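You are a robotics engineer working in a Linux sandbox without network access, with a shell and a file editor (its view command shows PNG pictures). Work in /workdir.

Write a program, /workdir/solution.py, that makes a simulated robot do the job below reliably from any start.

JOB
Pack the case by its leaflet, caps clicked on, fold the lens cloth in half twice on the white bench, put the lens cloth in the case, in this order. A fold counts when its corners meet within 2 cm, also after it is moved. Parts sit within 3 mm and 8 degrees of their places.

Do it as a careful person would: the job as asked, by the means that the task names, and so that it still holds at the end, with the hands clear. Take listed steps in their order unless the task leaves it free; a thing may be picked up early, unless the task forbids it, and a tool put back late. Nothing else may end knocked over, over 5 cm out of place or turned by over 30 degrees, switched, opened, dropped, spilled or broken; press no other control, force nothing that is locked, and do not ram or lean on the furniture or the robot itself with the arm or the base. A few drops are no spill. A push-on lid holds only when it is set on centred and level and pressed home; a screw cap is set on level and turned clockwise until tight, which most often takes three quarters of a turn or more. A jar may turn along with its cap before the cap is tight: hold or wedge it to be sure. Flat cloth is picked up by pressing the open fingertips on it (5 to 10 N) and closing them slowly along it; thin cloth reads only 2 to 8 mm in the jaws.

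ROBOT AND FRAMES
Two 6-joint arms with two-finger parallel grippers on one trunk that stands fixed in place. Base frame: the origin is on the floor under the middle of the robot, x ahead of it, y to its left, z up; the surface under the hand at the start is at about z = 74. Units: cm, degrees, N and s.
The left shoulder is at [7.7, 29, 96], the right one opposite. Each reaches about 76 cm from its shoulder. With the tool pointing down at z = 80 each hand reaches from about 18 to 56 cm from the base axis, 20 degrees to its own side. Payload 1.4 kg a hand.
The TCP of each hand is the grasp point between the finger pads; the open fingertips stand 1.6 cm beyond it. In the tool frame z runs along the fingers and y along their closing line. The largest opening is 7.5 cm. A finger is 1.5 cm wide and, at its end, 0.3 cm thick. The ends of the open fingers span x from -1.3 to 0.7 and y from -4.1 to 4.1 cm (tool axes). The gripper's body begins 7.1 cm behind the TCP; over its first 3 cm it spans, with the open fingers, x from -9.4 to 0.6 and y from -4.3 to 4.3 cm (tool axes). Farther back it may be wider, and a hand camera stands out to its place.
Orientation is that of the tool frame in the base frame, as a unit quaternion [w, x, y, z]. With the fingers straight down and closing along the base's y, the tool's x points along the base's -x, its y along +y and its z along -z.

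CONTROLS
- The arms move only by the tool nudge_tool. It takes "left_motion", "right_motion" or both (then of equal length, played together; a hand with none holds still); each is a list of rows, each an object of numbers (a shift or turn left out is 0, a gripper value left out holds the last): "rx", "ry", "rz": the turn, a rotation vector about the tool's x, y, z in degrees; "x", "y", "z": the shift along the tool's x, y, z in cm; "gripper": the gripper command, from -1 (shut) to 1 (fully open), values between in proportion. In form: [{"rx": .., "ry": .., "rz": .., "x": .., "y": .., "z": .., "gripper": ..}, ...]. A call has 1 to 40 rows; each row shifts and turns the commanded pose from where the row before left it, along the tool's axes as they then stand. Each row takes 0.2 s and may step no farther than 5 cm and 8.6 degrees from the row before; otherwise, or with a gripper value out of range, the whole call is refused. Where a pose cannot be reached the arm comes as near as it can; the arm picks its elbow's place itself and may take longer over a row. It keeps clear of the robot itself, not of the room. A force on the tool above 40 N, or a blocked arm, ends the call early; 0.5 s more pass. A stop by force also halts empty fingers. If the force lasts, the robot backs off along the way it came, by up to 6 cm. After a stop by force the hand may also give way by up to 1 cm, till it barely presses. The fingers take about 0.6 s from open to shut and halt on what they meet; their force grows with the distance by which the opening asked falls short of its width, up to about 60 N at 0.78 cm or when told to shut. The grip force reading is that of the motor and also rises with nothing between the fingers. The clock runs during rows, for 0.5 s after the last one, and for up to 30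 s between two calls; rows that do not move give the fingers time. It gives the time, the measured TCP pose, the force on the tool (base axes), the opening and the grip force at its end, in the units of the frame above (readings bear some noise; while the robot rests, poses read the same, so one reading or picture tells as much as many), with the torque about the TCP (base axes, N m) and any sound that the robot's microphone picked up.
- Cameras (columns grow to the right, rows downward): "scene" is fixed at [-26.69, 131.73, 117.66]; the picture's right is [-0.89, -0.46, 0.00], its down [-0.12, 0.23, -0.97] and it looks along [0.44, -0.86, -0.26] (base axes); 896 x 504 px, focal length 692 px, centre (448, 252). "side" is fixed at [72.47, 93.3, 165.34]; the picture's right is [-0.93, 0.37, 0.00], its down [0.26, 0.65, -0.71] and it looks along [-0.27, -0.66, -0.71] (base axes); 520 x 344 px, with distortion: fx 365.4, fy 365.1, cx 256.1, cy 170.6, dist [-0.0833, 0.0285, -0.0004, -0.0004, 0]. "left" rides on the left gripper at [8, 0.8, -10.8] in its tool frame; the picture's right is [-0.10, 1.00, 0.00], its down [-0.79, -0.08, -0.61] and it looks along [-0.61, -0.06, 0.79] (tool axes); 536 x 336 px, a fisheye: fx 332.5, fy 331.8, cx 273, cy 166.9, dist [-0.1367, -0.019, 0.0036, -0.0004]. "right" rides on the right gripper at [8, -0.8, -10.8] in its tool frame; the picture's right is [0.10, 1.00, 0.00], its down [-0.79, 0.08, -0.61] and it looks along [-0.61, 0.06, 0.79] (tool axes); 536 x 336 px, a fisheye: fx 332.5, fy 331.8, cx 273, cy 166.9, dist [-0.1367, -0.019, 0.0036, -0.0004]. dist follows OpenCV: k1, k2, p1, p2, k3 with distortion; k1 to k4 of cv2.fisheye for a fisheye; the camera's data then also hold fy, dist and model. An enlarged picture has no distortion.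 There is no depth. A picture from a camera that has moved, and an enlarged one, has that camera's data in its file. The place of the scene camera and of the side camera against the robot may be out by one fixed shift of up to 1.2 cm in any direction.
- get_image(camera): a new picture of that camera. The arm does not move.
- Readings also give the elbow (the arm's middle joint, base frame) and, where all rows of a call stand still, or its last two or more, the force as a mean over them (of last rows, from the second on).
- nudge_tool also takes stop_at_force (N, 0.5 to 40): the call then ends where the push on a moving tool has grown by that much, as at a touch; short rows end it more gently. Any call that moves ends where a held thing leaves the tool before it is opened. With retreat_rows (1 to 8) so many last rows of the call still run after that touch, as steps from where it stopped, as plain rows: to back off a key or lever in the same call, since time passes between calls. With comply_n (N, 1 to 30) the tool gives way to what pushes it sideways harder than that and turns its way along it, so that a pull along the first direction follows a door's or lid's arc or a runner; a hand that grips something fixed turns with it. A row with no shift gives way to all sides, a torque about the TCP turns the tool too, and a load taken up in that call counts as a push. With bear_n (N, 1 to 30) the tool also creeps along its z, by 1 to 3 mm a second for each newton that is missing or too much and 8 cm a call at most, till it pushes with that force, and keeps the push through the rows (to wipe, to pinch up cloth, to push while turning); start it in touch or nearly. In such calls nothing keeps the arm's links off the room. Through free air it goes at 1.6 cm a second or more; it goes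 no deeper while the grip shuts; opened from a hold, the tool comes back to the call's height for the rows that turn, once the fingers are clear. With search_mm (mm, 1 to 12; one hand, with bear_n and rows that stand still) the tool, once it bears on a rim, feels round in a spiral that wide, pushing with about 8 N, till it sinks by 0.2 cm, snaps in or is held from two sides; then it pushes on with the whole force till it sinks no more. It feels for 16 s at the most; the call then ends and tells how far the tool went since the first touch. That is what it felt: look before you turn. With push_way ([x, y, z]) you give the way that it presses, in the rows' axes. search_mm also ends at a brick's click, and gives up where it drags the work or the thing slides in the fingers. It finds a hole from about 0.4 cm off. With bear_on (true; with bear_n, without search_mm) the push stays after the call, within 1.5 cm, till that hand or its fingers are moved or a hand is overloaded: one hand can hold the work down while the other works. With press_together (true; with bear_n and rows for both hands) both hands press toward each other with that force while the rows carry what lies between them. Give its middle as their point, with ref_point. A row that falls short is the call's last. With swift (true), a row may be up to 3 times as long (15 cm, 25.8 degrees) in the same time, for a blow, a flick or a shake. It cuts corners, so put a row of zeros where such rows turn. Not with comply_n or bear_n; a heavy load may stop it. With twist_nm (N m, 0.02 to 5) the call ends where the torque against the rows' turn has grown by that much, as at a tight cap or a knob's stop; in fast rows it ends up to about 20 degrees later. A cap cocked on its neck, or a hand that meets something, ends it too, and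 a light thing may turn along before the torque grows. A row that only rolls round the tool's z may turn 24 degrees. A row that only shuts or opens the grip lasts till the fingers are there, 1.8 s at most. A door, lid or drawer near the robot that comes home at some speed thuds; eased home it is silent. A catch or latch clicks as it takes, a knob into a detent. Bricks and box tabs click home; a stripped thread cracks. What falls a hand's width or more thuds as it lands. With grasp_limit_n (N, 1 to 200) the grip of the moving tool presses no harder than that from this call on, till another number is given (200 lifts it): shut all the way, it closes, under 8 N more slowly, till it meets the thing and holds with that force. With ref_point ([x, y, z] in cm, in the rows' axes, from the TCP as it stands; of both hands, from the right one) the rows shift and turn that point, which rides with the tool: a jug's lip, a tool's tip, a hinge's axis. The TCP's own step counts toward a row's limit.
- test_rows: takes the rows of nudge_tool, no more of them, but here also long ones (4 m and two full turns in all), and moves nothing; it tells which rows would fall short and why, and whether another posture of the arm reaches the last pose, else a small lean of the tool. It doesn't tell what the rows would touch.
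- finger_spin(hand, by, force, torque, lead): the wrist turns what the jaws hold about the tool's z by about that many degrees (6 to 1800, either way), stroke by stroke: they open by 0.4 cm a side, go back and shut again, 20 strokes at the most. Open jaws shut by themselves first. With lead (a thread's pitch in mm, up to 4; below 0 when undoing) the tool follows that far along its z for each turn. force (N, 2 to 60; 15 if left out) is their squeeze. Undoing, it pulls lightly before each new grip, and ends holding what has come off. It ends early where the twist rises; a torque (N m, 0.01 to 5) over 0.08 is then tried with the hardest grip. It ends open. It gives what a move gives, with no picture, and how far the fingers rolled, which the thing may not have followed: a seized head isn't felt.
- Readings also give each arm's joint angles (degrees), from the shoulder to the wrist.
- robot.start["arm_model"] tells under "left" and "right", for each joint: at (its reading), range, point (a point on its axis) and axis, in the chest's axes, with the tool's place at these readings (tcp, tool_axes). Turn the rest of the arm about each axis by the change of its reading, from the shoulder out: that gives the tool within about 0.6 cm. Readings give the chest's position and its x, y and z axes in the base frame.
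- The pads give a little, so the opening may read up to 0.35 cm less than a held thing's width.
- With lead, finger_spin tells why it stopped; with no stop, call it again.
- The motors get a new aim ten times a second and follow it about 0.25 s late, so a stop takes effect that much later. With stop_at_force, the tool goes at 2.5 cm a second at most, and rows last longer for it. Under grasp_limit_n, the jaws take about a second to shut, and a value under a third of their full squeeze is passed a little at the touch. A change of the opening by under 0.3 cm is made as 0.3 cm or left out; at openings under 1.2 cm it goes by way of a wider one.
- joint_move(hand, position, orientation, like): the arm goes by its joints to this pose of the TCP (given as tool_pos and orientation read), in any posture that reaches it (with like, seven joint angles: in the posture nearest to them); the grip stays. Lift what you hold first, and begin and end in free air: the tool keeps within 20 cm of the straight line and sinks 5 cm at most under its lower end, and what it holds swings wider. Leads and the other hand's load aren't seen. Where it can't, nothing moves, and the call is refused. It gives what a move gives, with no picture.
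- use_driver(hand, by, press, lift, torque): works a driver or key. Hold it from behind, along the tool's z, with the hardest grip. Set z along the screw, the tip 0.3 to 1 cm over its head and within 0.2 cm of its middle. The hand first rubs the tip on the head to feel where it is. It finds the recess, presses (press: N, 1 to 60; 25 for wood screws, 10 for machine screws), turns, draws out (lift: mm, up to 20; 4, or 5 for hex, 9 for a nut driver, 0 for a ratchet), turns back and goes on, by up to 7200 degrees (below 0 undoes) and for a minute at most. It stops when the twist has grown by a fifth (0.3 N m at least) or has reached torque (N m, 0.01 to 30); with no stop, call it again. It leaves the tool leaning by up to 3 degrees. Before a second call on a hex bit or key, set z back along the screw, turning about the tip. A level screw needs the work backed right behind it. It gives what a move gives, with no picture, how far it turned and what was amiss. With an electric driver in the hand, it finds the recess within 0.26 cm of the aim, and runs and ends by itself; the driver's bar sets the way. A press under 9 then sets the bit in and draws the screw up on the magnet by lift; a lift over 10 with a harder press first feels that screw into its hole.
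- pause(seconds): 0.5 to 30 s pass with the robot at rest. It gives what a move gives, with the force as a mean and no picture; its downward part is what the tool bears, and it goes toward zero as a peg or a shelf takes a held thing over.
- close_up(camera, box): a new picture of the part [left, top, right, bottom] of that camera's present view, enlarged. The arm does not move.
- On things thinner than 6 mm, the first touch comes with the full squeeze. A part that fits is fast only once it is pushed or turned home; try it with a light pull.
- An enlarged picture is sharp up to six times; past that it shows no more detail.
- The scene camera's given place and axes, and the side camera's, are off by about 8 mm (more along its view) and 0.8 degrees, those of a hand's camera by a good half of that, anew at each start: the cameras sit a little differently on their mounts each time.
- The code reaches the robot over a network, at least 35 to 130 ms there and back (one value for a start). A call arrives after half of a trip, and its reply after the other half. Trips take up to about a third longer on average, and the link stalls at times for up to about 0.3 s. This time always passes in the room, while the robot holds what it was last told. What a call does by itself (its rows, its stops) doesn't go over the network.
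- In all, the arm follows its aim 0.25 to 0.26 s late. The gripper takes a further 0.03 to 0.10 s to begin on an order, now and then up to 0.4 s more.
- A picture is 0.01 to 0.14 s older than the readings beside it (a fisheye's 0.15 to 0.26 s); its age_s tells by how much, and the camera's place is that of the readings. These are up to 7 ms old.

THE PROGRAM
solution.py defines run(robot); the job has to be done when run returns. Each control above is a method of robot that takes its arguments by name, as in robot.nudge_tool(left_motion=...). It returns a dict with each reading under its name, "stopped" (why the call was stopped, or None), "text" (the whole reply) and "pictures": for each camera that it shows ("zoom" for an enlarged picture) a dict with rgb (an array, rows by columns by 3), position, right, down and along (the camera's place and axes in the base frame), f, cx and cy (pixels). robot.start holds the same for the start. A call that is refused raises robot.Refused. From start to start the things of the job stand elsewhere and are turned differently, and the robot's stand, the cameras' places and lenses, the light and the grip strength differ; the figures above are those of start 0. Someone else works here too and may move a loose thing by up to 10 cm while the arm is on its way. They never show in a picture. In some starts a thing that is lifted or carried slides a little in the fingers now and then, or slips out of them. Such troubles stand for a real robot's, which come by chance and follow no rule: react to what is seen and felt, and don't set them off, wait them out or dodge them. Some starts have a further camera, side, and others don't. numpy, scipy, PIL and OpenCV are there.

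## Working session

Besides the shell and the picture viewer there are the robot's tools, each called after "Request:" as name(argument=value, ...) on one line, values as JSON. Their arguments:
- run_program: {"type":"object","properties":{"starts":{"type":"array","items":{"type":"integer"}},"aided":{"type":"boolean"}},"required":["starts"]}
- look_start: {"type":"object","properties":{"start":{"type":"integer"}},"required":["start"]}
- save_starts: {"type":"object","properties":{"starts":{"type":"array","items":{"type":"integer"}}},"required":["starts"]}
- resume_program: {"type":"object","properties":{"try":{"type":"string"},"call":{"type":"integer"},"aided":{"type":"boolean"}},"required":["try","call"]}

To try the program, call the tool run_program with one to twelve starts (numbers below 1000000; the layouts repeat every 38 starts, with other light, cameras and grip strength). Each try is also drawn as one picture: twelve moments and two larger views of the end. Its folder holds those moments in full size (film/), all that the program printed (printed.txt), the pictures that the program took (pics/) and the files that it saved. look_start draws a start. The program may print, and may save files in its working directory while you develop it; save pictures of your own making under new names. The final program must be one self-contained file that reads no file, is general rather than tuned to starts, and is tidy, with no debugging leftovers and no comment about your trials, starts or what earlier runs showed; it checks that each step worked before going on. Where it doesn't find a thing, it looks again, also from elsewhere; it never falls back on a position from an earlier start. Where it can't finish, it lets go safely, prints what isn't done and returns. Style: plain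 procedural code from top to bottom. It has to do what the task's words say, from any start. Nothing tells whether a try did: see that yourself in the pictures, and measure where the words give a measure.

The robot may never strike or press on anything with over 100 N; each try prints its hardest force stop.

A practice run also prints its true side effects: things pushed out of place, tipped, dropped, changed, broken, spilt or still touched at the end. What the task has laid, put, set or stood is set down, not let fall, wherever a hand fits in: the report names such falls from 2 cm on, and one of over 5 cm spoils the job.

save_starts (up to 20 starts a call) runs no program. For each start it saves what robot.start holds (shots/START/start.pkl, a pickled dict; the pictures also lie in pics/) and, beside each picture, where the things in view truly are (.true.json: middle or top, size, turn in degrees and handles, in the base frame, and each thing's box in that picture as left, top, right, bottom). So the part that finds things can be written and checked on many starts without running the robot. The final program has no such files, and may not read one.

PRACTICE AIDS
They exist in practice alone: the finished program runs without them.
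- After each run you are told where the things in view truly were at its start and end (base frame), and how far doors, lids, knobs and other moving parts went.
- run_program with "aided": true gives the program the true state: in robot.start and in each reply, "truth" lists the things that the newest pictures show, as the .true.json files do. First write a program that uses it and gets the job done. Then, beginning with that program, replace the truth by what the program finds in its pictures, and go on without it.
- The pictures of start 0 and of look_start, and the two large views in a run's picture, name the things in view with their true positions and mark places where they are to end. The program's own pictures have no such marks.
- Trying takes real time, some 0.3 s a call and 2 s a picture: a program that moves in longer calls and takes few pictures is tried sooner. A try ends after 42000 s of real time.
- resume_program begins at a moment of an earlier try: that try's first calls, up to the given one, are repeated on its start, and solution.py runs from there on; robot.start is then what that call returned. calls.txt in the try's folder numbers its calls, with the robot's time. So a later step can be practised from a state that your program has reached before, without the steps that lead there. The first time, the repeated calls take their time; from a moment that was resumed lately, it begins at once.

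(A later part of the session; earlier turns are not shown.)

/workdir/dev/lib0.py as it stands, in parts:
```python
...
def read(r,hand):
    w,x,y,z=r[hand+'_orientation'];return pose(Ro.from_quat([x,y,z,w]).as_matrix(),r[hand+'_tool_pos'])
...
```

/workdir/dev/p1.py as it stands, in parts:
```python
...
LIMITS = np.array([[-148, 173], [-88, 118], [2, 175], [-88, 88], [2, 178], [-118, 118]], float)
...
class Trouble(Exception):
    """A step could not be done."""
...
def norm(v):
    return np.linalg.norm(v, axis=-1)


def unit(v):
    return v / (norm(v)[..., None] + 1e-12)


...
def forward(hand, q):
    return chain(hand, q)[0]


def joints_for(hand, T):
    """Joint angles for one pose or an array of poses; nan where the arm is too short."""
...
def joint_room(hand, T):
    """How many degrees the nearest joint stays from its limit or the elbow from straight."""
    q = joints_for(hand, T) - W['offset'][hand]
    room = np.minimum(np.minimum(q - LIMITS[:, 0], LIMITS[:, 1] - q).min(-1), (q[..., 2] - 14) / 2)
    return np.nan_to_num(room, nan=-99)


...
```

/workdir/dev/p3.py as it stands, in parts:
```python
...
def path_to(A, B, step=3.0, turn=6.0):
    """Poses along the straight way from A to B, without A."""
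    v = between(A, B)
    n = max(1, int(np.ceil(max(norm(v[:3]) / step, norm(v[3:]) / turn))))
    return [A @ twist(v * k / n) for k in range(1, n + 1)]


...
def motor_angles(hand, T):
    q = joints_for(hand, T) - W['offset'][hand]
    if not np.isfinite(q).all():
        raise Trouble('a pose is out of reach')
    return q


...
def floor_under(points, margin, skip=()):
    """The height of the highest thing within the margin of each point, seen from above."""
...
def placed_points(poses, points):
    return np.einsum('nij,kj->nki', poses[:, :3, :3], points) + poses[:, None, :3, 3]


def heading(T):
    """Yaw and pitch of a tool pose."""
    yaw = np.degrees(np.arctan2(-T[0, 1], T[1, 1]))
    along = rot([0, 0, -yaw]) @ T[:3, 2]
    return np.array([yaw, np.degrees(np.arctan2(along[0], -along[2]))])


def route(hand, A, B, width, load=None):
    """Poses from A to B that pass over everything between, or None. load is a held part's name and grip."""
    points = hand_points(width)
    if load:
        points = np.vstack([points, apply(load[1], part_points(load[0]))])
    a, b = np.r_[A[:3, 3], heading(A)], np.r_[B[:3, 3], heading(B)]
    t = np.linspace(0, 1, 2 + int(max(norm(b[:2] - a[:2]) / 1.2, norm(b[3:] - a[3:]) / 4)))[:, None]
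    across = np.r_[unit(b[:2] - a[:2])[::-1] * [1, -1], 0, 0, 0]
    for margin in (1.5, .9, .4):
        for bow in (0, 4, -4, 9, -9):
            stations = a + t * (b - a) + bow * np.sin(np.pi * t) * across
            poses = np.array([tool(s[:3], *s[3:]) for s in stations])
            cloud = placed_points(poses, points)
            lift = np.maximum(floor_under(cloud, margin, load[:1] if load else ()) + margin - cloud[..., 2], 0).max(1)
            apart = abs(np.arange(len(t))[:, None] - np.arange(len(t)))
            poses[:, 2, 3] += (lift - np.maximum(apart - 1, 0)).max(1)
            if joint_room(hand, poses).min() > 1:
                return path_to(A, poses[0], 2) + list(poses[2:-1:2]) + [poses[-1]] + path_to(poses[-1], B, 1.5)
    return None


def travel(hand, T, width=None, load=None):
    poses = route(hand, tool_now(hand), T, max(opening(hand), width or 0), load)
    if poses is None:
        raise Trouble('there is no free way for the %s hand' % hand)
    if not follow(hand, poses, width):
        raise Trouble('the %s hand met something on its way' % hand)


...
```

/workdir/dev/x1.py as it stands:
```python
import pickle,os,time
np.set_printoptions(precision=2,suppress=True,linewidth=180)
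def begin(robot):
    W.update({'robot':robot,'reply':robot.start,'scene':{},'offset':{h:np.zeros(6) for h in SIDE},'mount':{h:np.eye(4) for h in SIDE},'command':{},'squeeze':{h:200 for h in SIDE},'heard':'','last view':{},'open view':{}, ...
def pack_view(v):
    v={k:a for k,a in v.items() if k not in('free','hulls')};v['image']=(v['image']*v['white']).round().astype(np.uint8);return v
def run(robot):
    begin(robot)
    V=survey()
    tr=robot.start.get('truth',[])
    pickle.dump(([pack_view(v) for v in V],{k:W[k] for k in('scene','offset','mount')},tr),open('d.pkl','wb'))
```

```bash
cd /workdir/dev; python3 - <<'E'
s=open('p3.py').read()
a=s.index("    a, b = np.r_[A[:3, 3], heading(A)]");b=s.index("def travel")
s=s[:a]+'''    qa, qb = joints_for(hand, A), joints_for(hand, B)
    t = np.linspace(0, 1, 2 + int(max(norm(B[:2, 3] - A[:2, 3]) / 1.2, norm(qb - qa) / 4)))
    if not np.isfinite(qb).all():
        return None
    by_joints = np.array([forward(hand, qa + k * (qb - qa)) for k in t])
    straight = by_joints.copy()
    straight[:, :3, 3] = A[:3, 3] + np.outer(t, B[:3, 3] - A[:3, 3])
    bow = np.outer(np.sin(np.pi * t), unit(np.cross(B[:3, 3] - A[:3, 3], [0, 0, 1])))
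    apart = np.maximum(abs(np.arange(len(t))[:, None] - np.arange(len(t))) - 1, 0)
    for margin in (1.5, .9, .4):
        for poses, aside in ((straight, 0), (by_joints, 0), (straight, 4), (straight, -4), (straight, 9), (straight, -9)):
            poses = poses.copy()
            poses[:, :3, 3] += aside * bow
            cloud = placed_points(poses, points)
            lift = np.maximum(floor_under(cloud, margin, load[:1] if load else ()) + margin - cloud[..., 2], 0).max(1)
            poses[:, 2, 3] += (lift - apart).max(1)
            if joint_room(hand, poses).min() > -4:
                return path_to(A, poses[0], 2) + list(poses[2:-1:2]) + [poses[-1]] + path_to(poses[-1], B, 1.5)
    return None


'''+s[b:]
s=s.replace("""        raise Trouble('a pose is out of reach')
    return q
""","""        raise Trouble('a pose is out of reach')
    return np.clip(q, LIMITS[:, 0] + 1, LIMITS[:, 1] - 1)
""")
s=s.replace("""    qa, qb = joints_for(hand, A), joints_for(hand, B)
    t = np.linspace(0, 1, 2 + int(max(norm(B[:2, 3] - A[:2, 3]) / 1.2, norm(qb - qa) / 4)))
    if not np.isfinite(qb).all():
        return None
""","""    qa, qb = joints_for(hand, A), joints_for(hand, B)
    if not np.isfinite(qb - qa).all():
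        return None
    t = np.linspace(0, 1, 2 + int(max(norm(B[:2, 3] - A[:2, 3]) / 1.2, norm(qb - qa) / 4)))
""")
open('p3.py','w').write(s)
E
./mk.sh p1.py p2.py p3.py p4.py x1.py; python3 mock.py 6 & python3 mock.py 28; wait
```

```text
MOCK 28 done 18 calls 55 s sim 30 s real
MOCK 6 done 18 calls 56 s sim 31 s real
```

Request:
run_program(starts=[6,30,1,18,31,66,53,70])

```text
start 6: the program ran to its end; ended at 65 s after 36 calls; force stops 0; side effects: none; picture: runs/014_start6/film.png
truly, at the start (base frame, cm): polish tin middle [41.8, -21.6, 75.6], turned -82.0 degrees; eye loupe middle [39.5, 15.6, 75.8], turned -176.0 degrees; lens brush middle [47.9, -7.6, 77.8], turned -89.0 degrees; dust blower middle [49.9, -42.2, 78.6], turned 51.0 degrees; swab tube middle [46.8, -27.7, 77.5], turned -31.0 degrees; lens cleaner middle [49.0, 2.8, 78.1], turned 37.0 degrees; cleaner cap middle [42.3, 2.3, 75.3], turned 174.0 degrees; swab cap middle [39.9, -7.7, 74.7], turned -107.0 degrees; polish cap middle [47.0, -13.1, 74.6], turned -7.0 degrees; lens cloth middle [54.9, 25.3, 74.0], its own corners [[39.0, 38.5, 74.1], [41.6, 10.4, 74.1], [69.9, 12.6, 74.1], [67.3, 40.6, 74.1]], 100% lying open; white bench top [69.0, 3.5, 74.0], turned -90.0 degrees; case top [63.0, -20.9, 74.5], turned -90.0 degrees; blue case middle [63.0, -14.5, 75.2], turned -90.0 degrees
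truly, at the end (base frame, cm): polish tin middle [41.8, -21.6, 75.6], turned -82.0 degrees; eye loupe middle [39.5, 15.6, 75.8], turned -176.0 degrees; lens brush middle [47.9, -7.6, 77.8], turned -89.0 degrees; dust blower middle [49.9, -42.2, 78.6], turned 51.0 degrees; swab tube middle [46.8, -27.7, 77.5], turned -31.0 degrees; lens cleaner middle [49.0, 2.8, 78.1], turned 37.0 degrees; cleaner cap middle [42.3, 2.3, 75.3], turned 174.0 degrees; swab cap middle [39.9, -7.7, 74.7], turned -107.0 degrees; polish cap middle [47.0, -13.1, 74.6], turned -7.0 degrees; lens cloth middle [54.9, 25.3, 74.0], its own corners [[39.0, 38.5, 74.1], [41.6, 10.4, 74.1], [69.9, 12.6, 74.1], [67.3, 40.6, 74.1]], 100% lying open; white bench top [69.0, 3.5, 74.0], turned -90.0 degrees; case top [63.0, -20.9, 74.5], turned -90.0 degrees; blue case middle [63.0, -14.5, 75.2], turned -90.0 degrees

start 30: the program ran to its end; ended at 67 s after 36 calls; force stops 0; side effects: none; picture: runs/014_start30/film.png
truly, at the start (base frame, cm): polish tin middle [40.2, -47.1, 75.6], turned -83.0 degrees; eye loupe middle [38.0, -30.1, 75.8], turned 155.0 degrees; lens brush middle [36.6, -22.4, 77.8], turned -58.0 degrees; dust blower middle [31.2, -43.0, 78.6], turned -77.0 degrees; swab tube middle [24.5, -21.0, 77.5], turned 141.0 degrees; lens cleaner middle [35.8, -13.5, 78.1], turned 143.0 degrees; cleaner cap middle [41.7, -3.5, 75.3], turned -29.0 degrees; swab cap middle [30.8, -3.3, 74.7], turned 1.0 degrees; polish cap middle [30.8, -22.9, 74.6], turned -96.0 degrees; lens cloth middle [46.5, 15.8, 74.0], its own corners [[27.8, 24.5, 74.1], [37.6, -1.7, 74.1], [64.3, 7.4, 74.1], [54.6, 33.8, 74.1]], 100% lying open; white bench top [59.0, -6.5,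 74.0], turned -90.0 degrees; case top [53.0, -30.9, 74.5], turned -90.0 degrees; blue case middle [53.0, -24.5, 75.2], turned -90.0 degrees
truly, at the end (base frame, cm): polish tin middle [40.2, -47.1, 75.6], turned -83.0 degrees; eye loupe middle [38.0, -30.1, 75.8], turned 155.0 degrees; lens brush middle [36.6, -22.4, 77.8], turned -58.0 degrees; dust blower middle [31.2, -43.0, 78.6], turned -77.0 degrees; swab tube middle [24.5, -21.0, 77.5], turned 141.0 degrees; lens cleaner middle [35.8, -13.5, 78.1], turned 143.0 degrees; cleaner cap middle [41.7, -3.5, 75.3], turned -29.0 degrees; swab cap middle [30.8, -3.3, 74.7], turned 1.0 degrees; polish cap middle [30.8, -22.9, 74.6], turned -96.0 degrees; lens cloth middle [46.5, 15.8, 74.0], its own corners [[27.8, 24.5, 74.1], [37.6, -1.7, 74.1], [64.3, 7.4, 74.1], [54.6, 33.8, 74.1]], 100% lying open; white bench top [59.0, -6.5, 74.0], turned -90.0 degrees; case top [53.0, -30.9, 74.5], turned -90.0 degrees; blue case middle [53.0, -24.5, 75.2], turned -90.0 degrees

start 1: the program ran to its end; ended at 65 s after 38 calls; force stops 0; side effects: none; picture: runs/014_start1/film.png
truly, at the start (base frame, cm): polish tin middle [42.4, -23.5, 75.6], turned -41.0 degrees; eye loupe middle [42.0, -5.8, 75.8], turned 174.0 degrees; lens brush middle [38.9, 3.0, 77.8], turned -133.0 degrees; dust blower middle [56.3, -32.6, 78.6], turned 122.0 degrees; swab tube middle [37.0, 11.0, 77.5], turned -70.0 degrees; lens cleaner middle [44.4, 10.0, 78.1], turned 159.0 degrees; cleaner cap middle [44.2, 3.6, 75.3], turned 179.0 degrees; swab cap middle [35.8, -3.3, 74.7], turned -80.0 degrees; polish cap middle [31.0, -17.2, 74.6], turned -64.0 degrees; lens cloth middle [51.8, 36.0, 74.0], its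 own corners [[31.9, 41.8, 74.1], [45.4, 17.2, 74.1], [70.5, 30.3, 74.1], [57.1, 55.0, 74.1]], 100% lying open; white bench top [64.0, 8.5, 74.0], turned -90.0 degrees; case top [58.0, -15.9, 74.5], turned -90.0 degrees; blue case middle [58.0, -9.5, 75.2], turned -90.0 degrees
truly, at the end (base frame, cm): polish tin middle [42.4, -23.5, 75.6], turned -41.0 degrees; eye loupe middle [42.0, -5.8, 75.8], turned 174.0 degrees; lens brush middle [38.9, 3.0, 77.8], turned -133.0 degrees; dust blower middle [56.3, -32.6, 78.6], turned 122.0 degrees; swab tube middle [37.0, 11.0, 77.5], turned -70.0 degrees; lens cleaner middle [44.4, 10.0, 78.1], turned 159.0 degrees; cleaner cap middle [44.2, 3.6, 75.3], turned 179.0 degrees; swab cap middle [35.8, -3.3, 74.7], turned -80.0 degrees; polish cap middle [31.0, -17.2, 74.6], turned -64.0 degrees; lens cloth middle [51.8, 36.0, 74.0], its own corners [[31.9, 41.8, 74.1], [45.4, 17.2, 74.1], [70.5, 30.3, 74.1], [57.1, 55.0, 74.1]], 100% lying open; white bench top [64.0, 8.5, 74.0], turned -90.0 degrees; case top [58.0, -15.9, 74.5], turned -90.0 degrees; blue case middle [58.0, -9.5, 75.2], turned -90.0 degrees

start 18: the program ran to its end; ended at 64 s after 36 calls; force stops 0; side effects: none; picture: runs/014_start18/film.png
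truly, at the start (base frame, cm): polish tin middle [61.3, -48.3, 75.6], turned 81.0 degrees; eye loupe middle [51.2, -50.2, 75.8], turned -34.0 degrees; lens brush middle [43.2, -26.4, 77.8], turned -151.0 degrees; dust blower middle [53.2, -42.0, 78.6], turned 102.0 degrees; swab tube middle [41.1, -11.2, 77.5], turned -82.0 degrees; lens cleaner middle [38.7, -1.2, 78.1], turned 98.0 degrees; cleaner cap middle [33.5, 9.9, 75.3], turned -111.0 degrees; swab cap middle [34.7, -15.6, 74.7], turned 168.0 degrees; polish cap middle [36.3, -23.3, 74.6], turned 179.0 degrees; lens cloth middle [55.4, 23.5, 74.0], its own corners [[39.3, 36.5, 74.1], [42.3, 8.5, 74.1], [70.6, 11.0, 74.1], [67.6, 39.0, 74.1]], 100% lying open; white bench top [64.0, -1.5, 74.0], turned -90.0 degrees; case top [58.0, -25.9, 74.5], turned -90.0 degrees; blue case middle [58.0, -19.5, 75.2], turned -90.0 degrees
truly, at the end (base frame, cm): polish tin middle [61.3, -48.3, 75.6], turned 81.0 degrees; eye loupe middle [51.2, -50.2, 75.8], turned -34.0 degrees; lens brush middle [43.2, -26.4, 77.8], turned -151.0 degrees; dust blower middle [53.2, -42.0, 78.6], turned 102.0 degrees; swab tube middle [41.1, -11.2, 77.5], turned -82.0 degrees; lens cleaner middle [38.7, -1.2, 78.1], turned 98.0 degrees; cleaner cap middle [33.5, 9.9, 75.3], turned -111.0 degrees; swab cap middle [34.7, -15.6, 74.7], turned 168.0 degrees; polish cap middle [36.3, -23.3, 74.6], turned 179.0 degrees; lens cloth middle [55.4, 23.5, 74.0], its own corners [[39.3, 36.5, 74.1], [42.3, 8.5, 74.1], [70.6, 11.0, 74.1], [67.6, 39.0, 74.1]], 100% lying open; white bench top [64.0, -1.5, 74.0], turned -90.0 degrees; case top [58.0, -25.9, 74.5], turned -90.0 degrees; blue case middle [58.0, -19.5, 75.2], turned -90.0 degrees

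start 31: the program crashed; ended at 44 s after 24 calls; force stops 0; side effects: none; picture: runs/014_start31/film.png
truly, at the start (base frame, cm): polish tin middle [51.3, -58.2, 75.6], turned 174.0 degrees; eye loupe middle [38.6, -42.1, 75.8], turned 130.0 degrees; lens brush middle [39.8, -29.0, 77.8], turned 91.0 degrees; dust blower middle [46.3, -45.0, 78.6], turned 27.0 degrees; swab tube middle [38.1, -14.0, 77.5], turned -73.0 degrees; lens cleaner middle [47.5, -13.6, 78.1], turned 67.0 degrees; cleaner cap middle [39.0, -5.4, 75.3], turned 16.0 degrees; swab cap middle [46.6, -23.0, 74.7], turned 4.0 degrees; polish cap middle [37.8, -34.8, 74.6], turned -165.0 degrees; lens cloth middle [61.0, 10.7, 74.0], its own corners [[45.4, 24.3, 74.1], [47.4, -3.8, 74.1], [75.7, -2.4, 74.1], [73.8, 25.7, 74.1]], 100% lying open; white bench top [69.0, -11.5, 74.0], turned -90.0 degrees; case top [63.0, -35.9, 74.5], turned -90.0 degrees; blue case middle [63.0, -29.5, 75.2], turned -90.0 degrees
truly, at the end (base frame, cm): polish tin middle [51.3, -58.2, 75.6], turned 174.0 degrees; eye loupe middle [38.6, -42.1, 75.8], turned 130.0 degrees; lens brush middle [39.8, -29.0, 77.8], turned 91.0 degrees; dust blower middle [46.3, -45.0, 78.6], turned 27.0 degrees; swab tube middle [38.1, -14.0, 77.5], turned -73.0 degrees; lens cleaner middle [47.5, -13.6, 78.1], turned 67.0 degrees; cleaner cap middle [39.0, -5.4, 75.3], turned 16.0 degrees; swab cap middle [46.6, -23.0, 74.7], turned 4.0 degrees; polish cap middle [37.8, -34.8, 74.6], turned -165.0 degrees; lens cloth middle [61.0, 10.7, 74.0], its own corners [[45.4, 24.3, 74.1], [47.4, -3.8, 74.1], [75.7, -2.4, 74.1], [73.8, 25.7, 74.1]], 100% lying open; white bench top [69.0, -11.5, 74.0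], turned -90.0 degrees; case top [63.0, -35.9, 74.5], turned -90.0 degrees
Traceback (most recent call last):
  File "solution.py", line 878, in run
    V=survey()
  File "solution.py", line 846, in survey
    if not any(sight(hand, tool([x, y, 97], yaw, -3)) for x, y, yaw in first):
           ~~~^^^^^^^^^^^^^^^^^^^^^^^^^^^^^^^^^^^^^^^^^^^^^^^^^^^^^^^^^^^^^^^
  File "solution.py", line 846, in <genexpr>
    if not any(sight(hand, tool([x, y, 97], yaw, -3)) for x, y, yaw in first):
               ~~~~~^^^^^^^^^^^^^^^^^^^^^^^^^^^^^^^^^
  File "solution.py", line 829, in sight
    travel(hand, T, FULL_OPEN)
    ~~~~~~^^^^^^^^^^^^^^^^^^^^
  File "solution.py", line 605, in travel
    raise Trouble('there is no free way for the %s hand' % hand)
<run_path>.Trouble: there is no free way for the left hand

start 66: the program ran to its end; ended at 59 s after 36 calls; force stops 0; side effects: none; picture: runs/014_start66/film.png
truly, at the start (base frame, cm): polish tin middle [31.9, -49.0, 75.6], turned 156.0 degrees; eye loupe middle [27.2, -8.5, 75.8], turned -173.0 degrees; lens brush middle [28.0, -39.9, 77.8], turned 86.0 degrees; dust blower middle [27.3, -31.8, 78.6], turned -60.0 degrees; swab tube middle [22.6, -0.5, 77.5], turned 57.0 degrees; lens cleaner middle [34.0, -23.5, 78.1], turned -11.0 degrees; cleaner cap middle [20.8, -12.0, 75.3], turned 12.0 degrees; swab cap middle [34.5, -6.0, 74.7], turned -114.0 degrees; polish cap middle [25.0, -22.5, 74.6], turned -104.0 degrees; lens cloth middle [37.3, 14.9, 74.0], its own corners [[20.5, 26.9, 74.1], [25.1, -0.9, 74.1], [53.2, 3.3, 74.1], [48.6, 31.1, 74.1]], 100% lying open; white bench top [54.0, -6.5, 74.0], turned -90.0 degrees; case top [48.0, -30.9, 74.5], turned -90.0 degrees; blue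 case middle [48.0, -24.5, 75.2], turned -90.0 degrees
truly, at the end (base frame, cm): polish tin middle [31.9, -49.0, 75.6], turned 156.0 degrees; eye loupe middle [27.2, -8.5, 75.8], turned -173.0 degrees; lens brush middle [28.0, -39.9, 77.8], turned 86.0 degrees; dust blower middle [27.3, -31.8, 78.6], turned -60.0 degrees; swab tube middle [22.6, -0.5, 77.5], turned 57.0 degrees; lens cleaner middle [34.0, -23.5, 78.1], turned -11.0 degrees; cleaner cap middle [20.8, -12.0, 75.3], turned 12.0 degrees; swab cap middle [34.5, -6.0, 74.7], turned -114.0 degrees; polish cap middle [25.0, -22.5, 74.6], turned -104.0 degrees; lens cloth middle [37.3, 14.9, 74.0], its own corners [[20.5, 26.9, 74.1], [25.1, -0.9, 74.1], [53.2, 3.3, 74.1], [48.6, 31.1, 74.1]], 100% lying open; white bench top [54.0, -6.5, 74.0], turned -90.0 degrees; case top [48.0, -30.9, 74.5], turned -90.0 degrees; blue case middle [48.0, -24.5, 75.2], turned -90.0 degrees; leaflet middle [74.3, -17.2, 87.3], turned -84.0 degrees

start 53: the program ran to its end; ended at 60 s after 36 calls; force stops 0; side effects: none; picture: runs/014_start53/film.png
truly, at the start (base frame, cm): polish tin middle [40.0, -37.5, 75.6], turned 108.0 degrees; eye loupe middle [35.7, -29.8, 75.8], turned -38.0 degrees; lens brush middle [43.2, -2.3, 77.8], turned -105.0 degrees; dust blower middle [43.3, -14.2, 78.6], turned -93.0 degrees; swab tube middle [43.5, -28.7, 77.5], turned -117.0 degrees; lens cleaner middle [49.4, 1.4, 78.1], turned -104.0 degrees; cleaner cap middle [36.6, 6.1, 75.3], turned 46.0 degrees; swab cap middle [38.0, -5.8, 74.7], turned 131.0 degrees; polish cap middle [30.8, -20.0, 74.6], turned -147.0 degrees; lens cloth middle [58.1, 21.9, 74.0], its own corners [[41.6,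 34.2, 74.1], [45.6, 6.4, 74.1], [73.7, 10.0, 74.1], [69.7, 37.8, 74.1]], 100% lying open; white bench top [64.0, -1.5, 74.0], turned -90.0 degrees; case top [58.0, -25.9, 74.5], turned -90.0 degrees; blue case middle [58.0, -19.5, 75.2], turned -90.0 degrees
truly, at the end (base frame, cm): polish tin middle [40.0, -37.5, 75.6], turned 108.0 degrees; eye loupe middle [35.7, -29.8, 75.8], turned -38.0 degrees; lens brush middle [43.2, -2.3, 77.8], turned -105.0 degrees; dust blower middle [43.3, -14.2, 78.6], turned -93.0 degrees; swab tube middle [43.5, -28.7, 77.5], turned -117.0 degrees; lens cleaner middle [49.4, 1.4, 78.1], turned -104.0 degrees; cleaner cap middle [36.6, 6.1, 75.3], turned 46.0 degrees; swab cap middle [38.0, -5.8, 74.7], turned 131.0 degrees; polish cap middle [30.8, -20.0, 74.6], turned -147.0 degrees; lens cloth middle [58.1, 21.9, 74.0], its own corners [[41.6, 34.2, 74.1], [45.6, 6.4, 74.1], [73.7, 10.0, 74.1], [69.7, 37.8, 74.1]], 100% lying open; white bench top [64.0, -1.5, 74.0], turned -90.0 degrees; case top [58.0, -25.9, 74.5], turned -90.0 degrees; blue case middle [58.0, -19.5, 75.2], turned -90.0 degrees

start 70: the program ran to its end; ended at 68 s after 38 calls; force stops 0; side effects: none; picture: runs/014_start70/film.png
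truly, at the start (base frame, cm): polish tin middle [41.6, -33.9, 75.6], turned -5.0 degrees; eye loupe middle [52.6, -34.5, 75.8], turned 4.0 degrees; lens brush middle [45.0, -6.5, 77.8], turned -9.0 degrees; dust blower middle [44.0, -24.6, 78.6], turned -57.0 degrees; swab tube middle [35.5, -24.6, 77.5], turned 35.0 degrees; lens cleaner middle [59.0, 5.3, 78.1], turned 174.0 degrees; cleaner cap middle [47.2, 4.3, 75.3], turned -125.0 degrees; swab cap middle [36.9, -13.1, 74.7], turned 117.0 degrees; polish cap middle [46.2, -16.9, 74.6], turned 167.0 degrees; lens cloth middle [58.4, 30.7, 74.0], its own corners [[44.4, 45.8, 74.1], [43.3, 17.7, 74.1], [71.6, 16.1, 74.1], [72.7, 44.2, 74.1]], 100% lying open; white bench top [69.0, 3.5, 74.0], turned -90.0 degrees; case top [63.0, -20.9, 74.5], turned -90.0 degrees; blue case middle [63.0, -14.5, 75.2], turned -90.0 degrees
truly, at the end (base frame, cm): polish tin middle [41.6, -33.9, 75.6], turned -5.0 degrees; eye loupe middle [52.6, -34.5, 75.8], turned 4.0 degrees; lens brush middle [45.0, -6.5, 77.8], turned -9.0 degrees; dust blower middle [44.0, -24.6, 78.6], turned -57.0 degrees; swab tube middle [35.5, -24.6, 77.5], turned 35.0 degrees; lens cleaner middle [59.0, 5.3, 78.1], turned 174.0 degrees; cleaner cap middle [47.2, 4.3, 75.3], turned -125.0 degrees; swab cap middle [36.9, -13.1, 74.7], turned 117.0 degrees; polish cap middle [46.2, -16.9, 74.6], turned 167.0 degrees; lens cloth middle [58.4, 30.7, 74.0], its own corners [[44.4, 45.8, 74.1], [43.3, 17.7, 74.1], [71.6, 16.1, 74.1], [72.7, 44.2, 74.1]], 100% lying open; white bench top [69.0, 3.5, 74.0], turned -90.0 degrees; case top [63.0, -20.9, 74.5], turned -90.0 degrees; blue case middle [63.0, -14.5, 75.2], turned -90.0 degrees
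```

```bash
cd /workdir/dev; ls -la; wc -l p*.py x1.py off.py mock.py; cat p1.py
```

```text
total 748
drwxr-xr-x 2 agent agent   4096 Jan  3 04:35 .
drwxr-xr-x 9 agent agent   4096 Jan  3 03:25 ..
-rw-r--r-- 1 agent agent    786 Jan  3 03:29 c0.py
-rw-r--r-- 1 agent agent 574866 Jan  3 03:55 cal.pkl
-rw-r--r-- 1 agent agent   1064 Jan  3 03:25 e1.py
-rw-r--r-- 1 agent agent    531 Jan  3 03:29 e2.py
-rw-r--r-- 1 agent agent   1111 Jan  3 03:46 e3.py
-rw-r--r-- 1 agent agent   1118 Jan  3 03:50 e4.py
-rw-r--r-- 1 agent agent    577 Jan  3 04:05 e5.py
-rw-r--r-- 1 agent agent    781 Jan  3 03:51 g1.py
-rw-r--r-- 1 agent agent    935 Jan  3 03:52 g2.py
-rw-r--r-- 1 agent agent   1268 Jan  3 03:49 k1.py
-rw-r--r-- 1 agent agent   1659 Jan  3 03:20 lay.py
-rw-r--r-- 1 agent agent   4337 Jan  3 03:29 lib0.py
-rwxr-xr-x 1 agent agent    105 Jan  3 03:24 mk.sh
-rw-r--r-- 1 agent agent   5913 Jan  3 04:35 mock.py
-rw-r--r-- 1 agent agent    840 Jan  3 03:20 mont.py
-rw-r--r-- 1 agent agent   1776 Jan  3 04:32 off.py
-rw-r--r-- 1 agent agent   7583 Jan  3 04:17 p1.py
-rw-r--r-- 1 agent agent  12900 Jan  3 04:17 p2.py
-rw-r--r-- 1 agent agent   8976 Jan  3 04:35 p3.py
-rw-r--r-- 1 agent agent  13211 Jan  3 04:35 p4.py
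-rw-r--r-- 1 agent agent   1739 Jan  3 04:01 r1.py
-rw-r--r-- 1 agent agent    922 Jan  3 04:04 r2.py
-rw-r--r-- 1 agent agent    636 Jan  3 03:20 summ.py
-rw-r--r-- 1 agent agent    717 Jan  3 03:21 t1.py
-rw-r--r-- 1 agent agent    820 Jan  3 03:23 t2.py
-rw-r--r-- 1 agent agent    690 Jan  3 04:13 t3.py
-rw-r--r-- 1 agent agent    804 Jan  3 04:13 t4.py
-rw-r--r-- 1 agent agent   1609 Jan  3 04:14 t5.py
-rw-r--r-- 1 agent agent   1126 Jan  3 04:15 t6.py
-rw-r--r-- 1 agent agent    237 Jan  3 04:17 t7.py
-rw-r--r-- 1 agent agent   1383 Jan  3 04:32 t8.py
-rw-r--r-- 1 agent agent   6526 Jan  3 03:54 vis0.py
-rw-r--r-- 1 agent agent    679 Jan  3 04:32 x1.py
  178 p1.py
  240 p2.py
  195 p3.py
  256 p4.py
   11 x1.py
   24 off.py
   76 mock.py
  980 total
"""Packs the lens care kit by its leaflet, folds the lens cloth twice and lays it in the case.

Lengths are in cm and angles in degrees. Poses are 4 x 4 matrices in the base frame.
"""
import cv2
import numpy as np
from scipy.spatial import ConvexHull
from scipy.spatial.transform import Rotation

BENCH = 74.0
SIDE = {'left': 1.0, 'right': -1.0}
LIMITS = np.array([[-148, 173], [-88, 118], [2, 175], [-88, 88], [2, 178], [-118, 118]], float)
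UPPER_ARM, FOREARM, ELBOW_BEND = 26.4, np.hypot(24.5, 6.0), np.arctan2(24.5, 6.0)
FULL_OPEN = 7.5

# Colours are relative to the white of the bench.
COLOUR = {
    'blue': (.23, .39, .63), 'foam': (.3, .3, .33), 'black': (.27, .27, .28), 'glass': (.53, .53, .56),
    'silver': (1.08, 1.08, 1.09), 'pink': (1.11, .96, .95), 'tan': (.7, .53, .36), 'bristle': (.33, .3, .28),
    'red': (.8, .25, .23), 'mint': (.7, .88, .75), 'white': (1.15, 1.15, 1.14), 'teal': (.34, .72, .82),
    'green': (.32, .66, .41), 'yellow': (1.02, .84, .2), 'cloth': (1.05, .92, .48)}

# Outline of each round part from its foot up: (height, radius, colour of the band that ends here).
PROFILE = {
    'loupe': [(0, 2.1, ''), (1.4, 2.1, 'black'), (1.4, 1.8, 'black'), (3.6, 1.8, 'black'), (3.6, 1.3, 'black'),
              (3.2, 1.3, 'black'), (3.2, 0, 'glass')],
    'tin': [(0, 2.3, ''), (2.4, 2.3, 'silver'), (2.4, 2.03, 'silver'), (3.2, 2.03, 'silver'),
            (3.2, 1.78, 'silver'), (3.2, 0, 'pink')],
    'blower': [(0, 1.88, ''), (1.6, 1.88, 'red'), (2.6, 2.25, 'red'), (4.3, 2.25, 'red'), (6.2, .75, 'red'),
               (6.2, .58, 'red'), (9.2, .28, 'black'), (9.2, 0, 'black')],
    'brush': [(0, 1.1, ''), (4.2, 1.1, 'tan'), (4.2, .95, 'tan'), (5.2, .95, 'silver'), (6.8, 1.15, 'bristle'),
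              (7.6, .5, 'bristle'), (7.6, 0, 'bristle')],
    'cleaner': [(0, 1.68, ''), (1.7, 1.68, 'teal'), (4.7, 1.68, 'white'), (5.7, 1.68, 'teal'), (6.0, 1.3, 'teal'),
                (6.0, 1.1, 'teal'), (7.0, 1.1, 'white'), (7.0, .6, 'white'), (8.2, .6, 'white'), (8.2, 0, 'white')],
    'swab tube': [(0, 1.28, ''), (5.9, 1.28, 'mint'), (5.9, 1.03, 'mint'), (6.8, 1.03, 'mint'), (6.8, .8, 'mint'),
                  (6.8, 0, 'white')],
    'tin cap': [(0, 2.4, ''), (1.2, 2.4, 'yellow'), (1.2, 0, 'yellow')],
    'swab cap': [(0, 1.39, ''), (1.4, 1.39, 'green'), (1.4, 0, 'green')],
    'cleaner cap': [(0, 1.44, ''), (2.6, 1.44, 'white'), (2.6, 0, 'white')]}
SHAPE = {name: np.array([p[:2] for p in outline], float) for name, outline in PROFILE.items()}

# The case, in its own frame: the origin is under its middle and the pockets lie toward +y.
CASE_HALF, CASE_RIM, DIVIDER, FOAM_TOP, CASE_FLOOR = np.array([9.7, 16.1]), 2.22, 2.42, 1.76, .42
FOAM_MIDDLE, FOAM_HALF = np.array([0, 9.49]), np.array([9.34, 6.24])
BAY_MIDDLE, BAY_HALF = np.array([0, -6.4]), np.array([9.3, 9.3])
POCKET = {'loupe': (-6.2, 6.4, 2.15), 'tin': (-6.2, 12.6, 2.35), 'blower': (0, 6.4, 1.95),
          'brush': (0, 12.6, 1.15), 'cleaner': (6.2, 6.4, 1.76), 'swab tube': (6.2, 12.6, 1.35)}

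W = {}      # the robot, its latest readings and all that is known about the scene


class Trouble(Exception):
    """A step could not be done."""


# ---------------------------------------------------------------- geometry and arm model

def rot(v):
    return cv2.Rodrigues(np.radians(np.asarray(v, float)))[0]


def pose(R, p):
    T = np.eye(4)
    T[:3, :3], T[:3, 3] = R, p
    return T


def shift(x=0.0, y=0.0, z=0.0):
    return pose(np.eye(3), [x, y, z])


def twist(v):
    """The pose of a six-vector: shift, then rotation vector."""
    return pose(rot(v[3:]), v[:3])


def inv(T):
    return pose(T[:3, :3].T, -T[:3, :3].T @ T[:3, 3])


def between(A, B):
    """The six-vector that leads from pose A to pose B, in A's axes."""
    D = inv(A) @ B
    return np.r_[D[:3, 3], Rotation.from_matrix(D[:3, :3]).as_rotvec(degrees=True)]


def apply(T, points):
    return np.asarray(points, float) @ T[:3, :3].T + T[:3, 3]


def norm(v):
    return np.linalg.norm(v, axis=-1)


def unit(v):
    return v / (norm(v)[..., None] + 1e-12)


def tool(p, yaw=0.0, pitch=0.0):
    """Fingers down at p, leaning forward by pitch and turned about the vertical by yaw."""
    return pose(rot([0, 0, yaw]) @ rot([0, 180 - pitch, 0]), p)


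def chain(hand, q):
    """The tool's pose, and a point and the direction of each joint axis, at joint angles q."""
    s = SIDE[hand]
    points = np.array([[6, 30 * s, 92], [8, 30 * s, 96], [8, 30 * s, 122.4], [32.5, 30 * s, 128.4],
                       [39.9, 30 * s, 128.4], [43.4, 30 * s, 128.4]])
    axes = np.array([[0, 0, -s], [0, 1, 0], [0, 1, 0], [0, 1, 0], [0, 0, s], [-s, 0, 0]])
    T, moved_points, moved_axes = np.eye(4), [], []
    for p, a, angle in zip(points, axes, q - np.array([0, 0, 90, 0, 90, 0])):
        moved_points.append(apply(T, p))
        moved_axes.append(T[:3, :3] @ a)
        R = rot(a * angle)
        T = T @ pose(R, p - R @ p)
    return T @ tool([56.53, 30 * s, 124.0], 0, 90), np.array(moved_points), np.array(moved_axes)


def forward(hand, q):
    return chain(hand, q)[0]


def joints_for(hand, T):
    """Joint angles for one pose or an array of poses; nan where the arm is too short."""
    s = SIDE[hand]
    x, z, p = T[..., :3, 0], T[..., :3, 2], T[..., :3, 3]
    wrist = p - 16.63 * z - 4.4 * x - [6, 30 * s, 96]
    azimuth = np.arctan2(wrist[..., 1], wrist[..., 0])
    c, n = np.cos(azimuth), np.sin(azimuth)
    z_out, z_side = z[..., 0] * c + z[..., 1] * n, z[..., 1] * c - z[..., 0] * n
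    x_out, x_side = x[..., 0] * c + x[..., 1] * n, x[..., 1] * c - x[..., 0] * n
    dip = np.arctan2(-z[..., 2], z_out)
    dip = np.where(dip < -np.pi / 2, dip + 2 * np.pi, dip)
    swing = np.arcsin(np.clip(z_side, -1, 1))
    r = np.hypot(wrist[..., 0], wrist[..., 1]) - 2 - 7.4 * np.cos(dip)
    h = wrist[..., 2] + 7.4 * np.sin(dip)
    k = (r * r + h * h - UPPER_ARM ** 2 - FOREARM ** 2) / (2 * UPPER_ARM * FOREARM)
    bend = np.arccos(np.where(abs(k) <= 1, k, np.nan))
    shoulder = np.arctan2(r, h) - np.arctan2(FOREARM * np.sin(bend), UPPER_ARM + FOREARM * np.cos(bend))
    elbow = bend - ELBOW_BEND
    roll = np.arctan2(np.cos(swing) * x_side - np.sin(swing) * (x_out * np.cos(dip) - x[..., 2] * np.sin(dip)),
                      -x_out * np.sin(dip) - x[..., 2] * np.cos(dip))
    return np.degrees(np.stack([-s * azimuth, shoulder, elbow + np.pi / 2, dip - shoulder - elbow,
                                np.pi / 2 + s * swing, -s * roll], -1))


def joint_room(hand, T):
    """How many degrees the nearest joint stays from its limit or the elbow from straight."""
    q = joints_for(hand, T) - W['offset'][hand]
    room = np.minimum(np.minimum(q - LIMITS[:, 0], LIMITS[:, 1] - q).min(-1), (q[..., 2] - 14) / 2)
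    return np.nan_to_num(room, nan=-99)


def jacobian(hand, q, T):
    """Shift and turn of the frame T, in its own axes, for one degree of each joint."""
    _, points, axes = chain(hand, q)
    return np.vstack([(np.radians(np.cross(axes, T[:3, 3] - points)) @ T[:3, :3]).T, (axes @ T[:3, :3]).T])


def read_pose(hand):
    w, x, y, z = W['reply'][hand + '_orientation']
    return pose(Rotation.from_quat([x, y, z, w]).as_matrix(), W['reply'][hand + '_tool_pos'])


def read_joints(hand):
    q = joints_for(hand, read_pose(hand))
    return q if np.isfinite(q).all() else np.delete(W['reply'][hand + '_joint angles'], 2)


def tool_now(hand):
    """Where the tool really is: the reading with the calibrated joint offsets."""
    return forward(hand, read_joints(hand) + W['offset'][hand])


def opening(hand):
    return W['reply'][hand + '_width']
```

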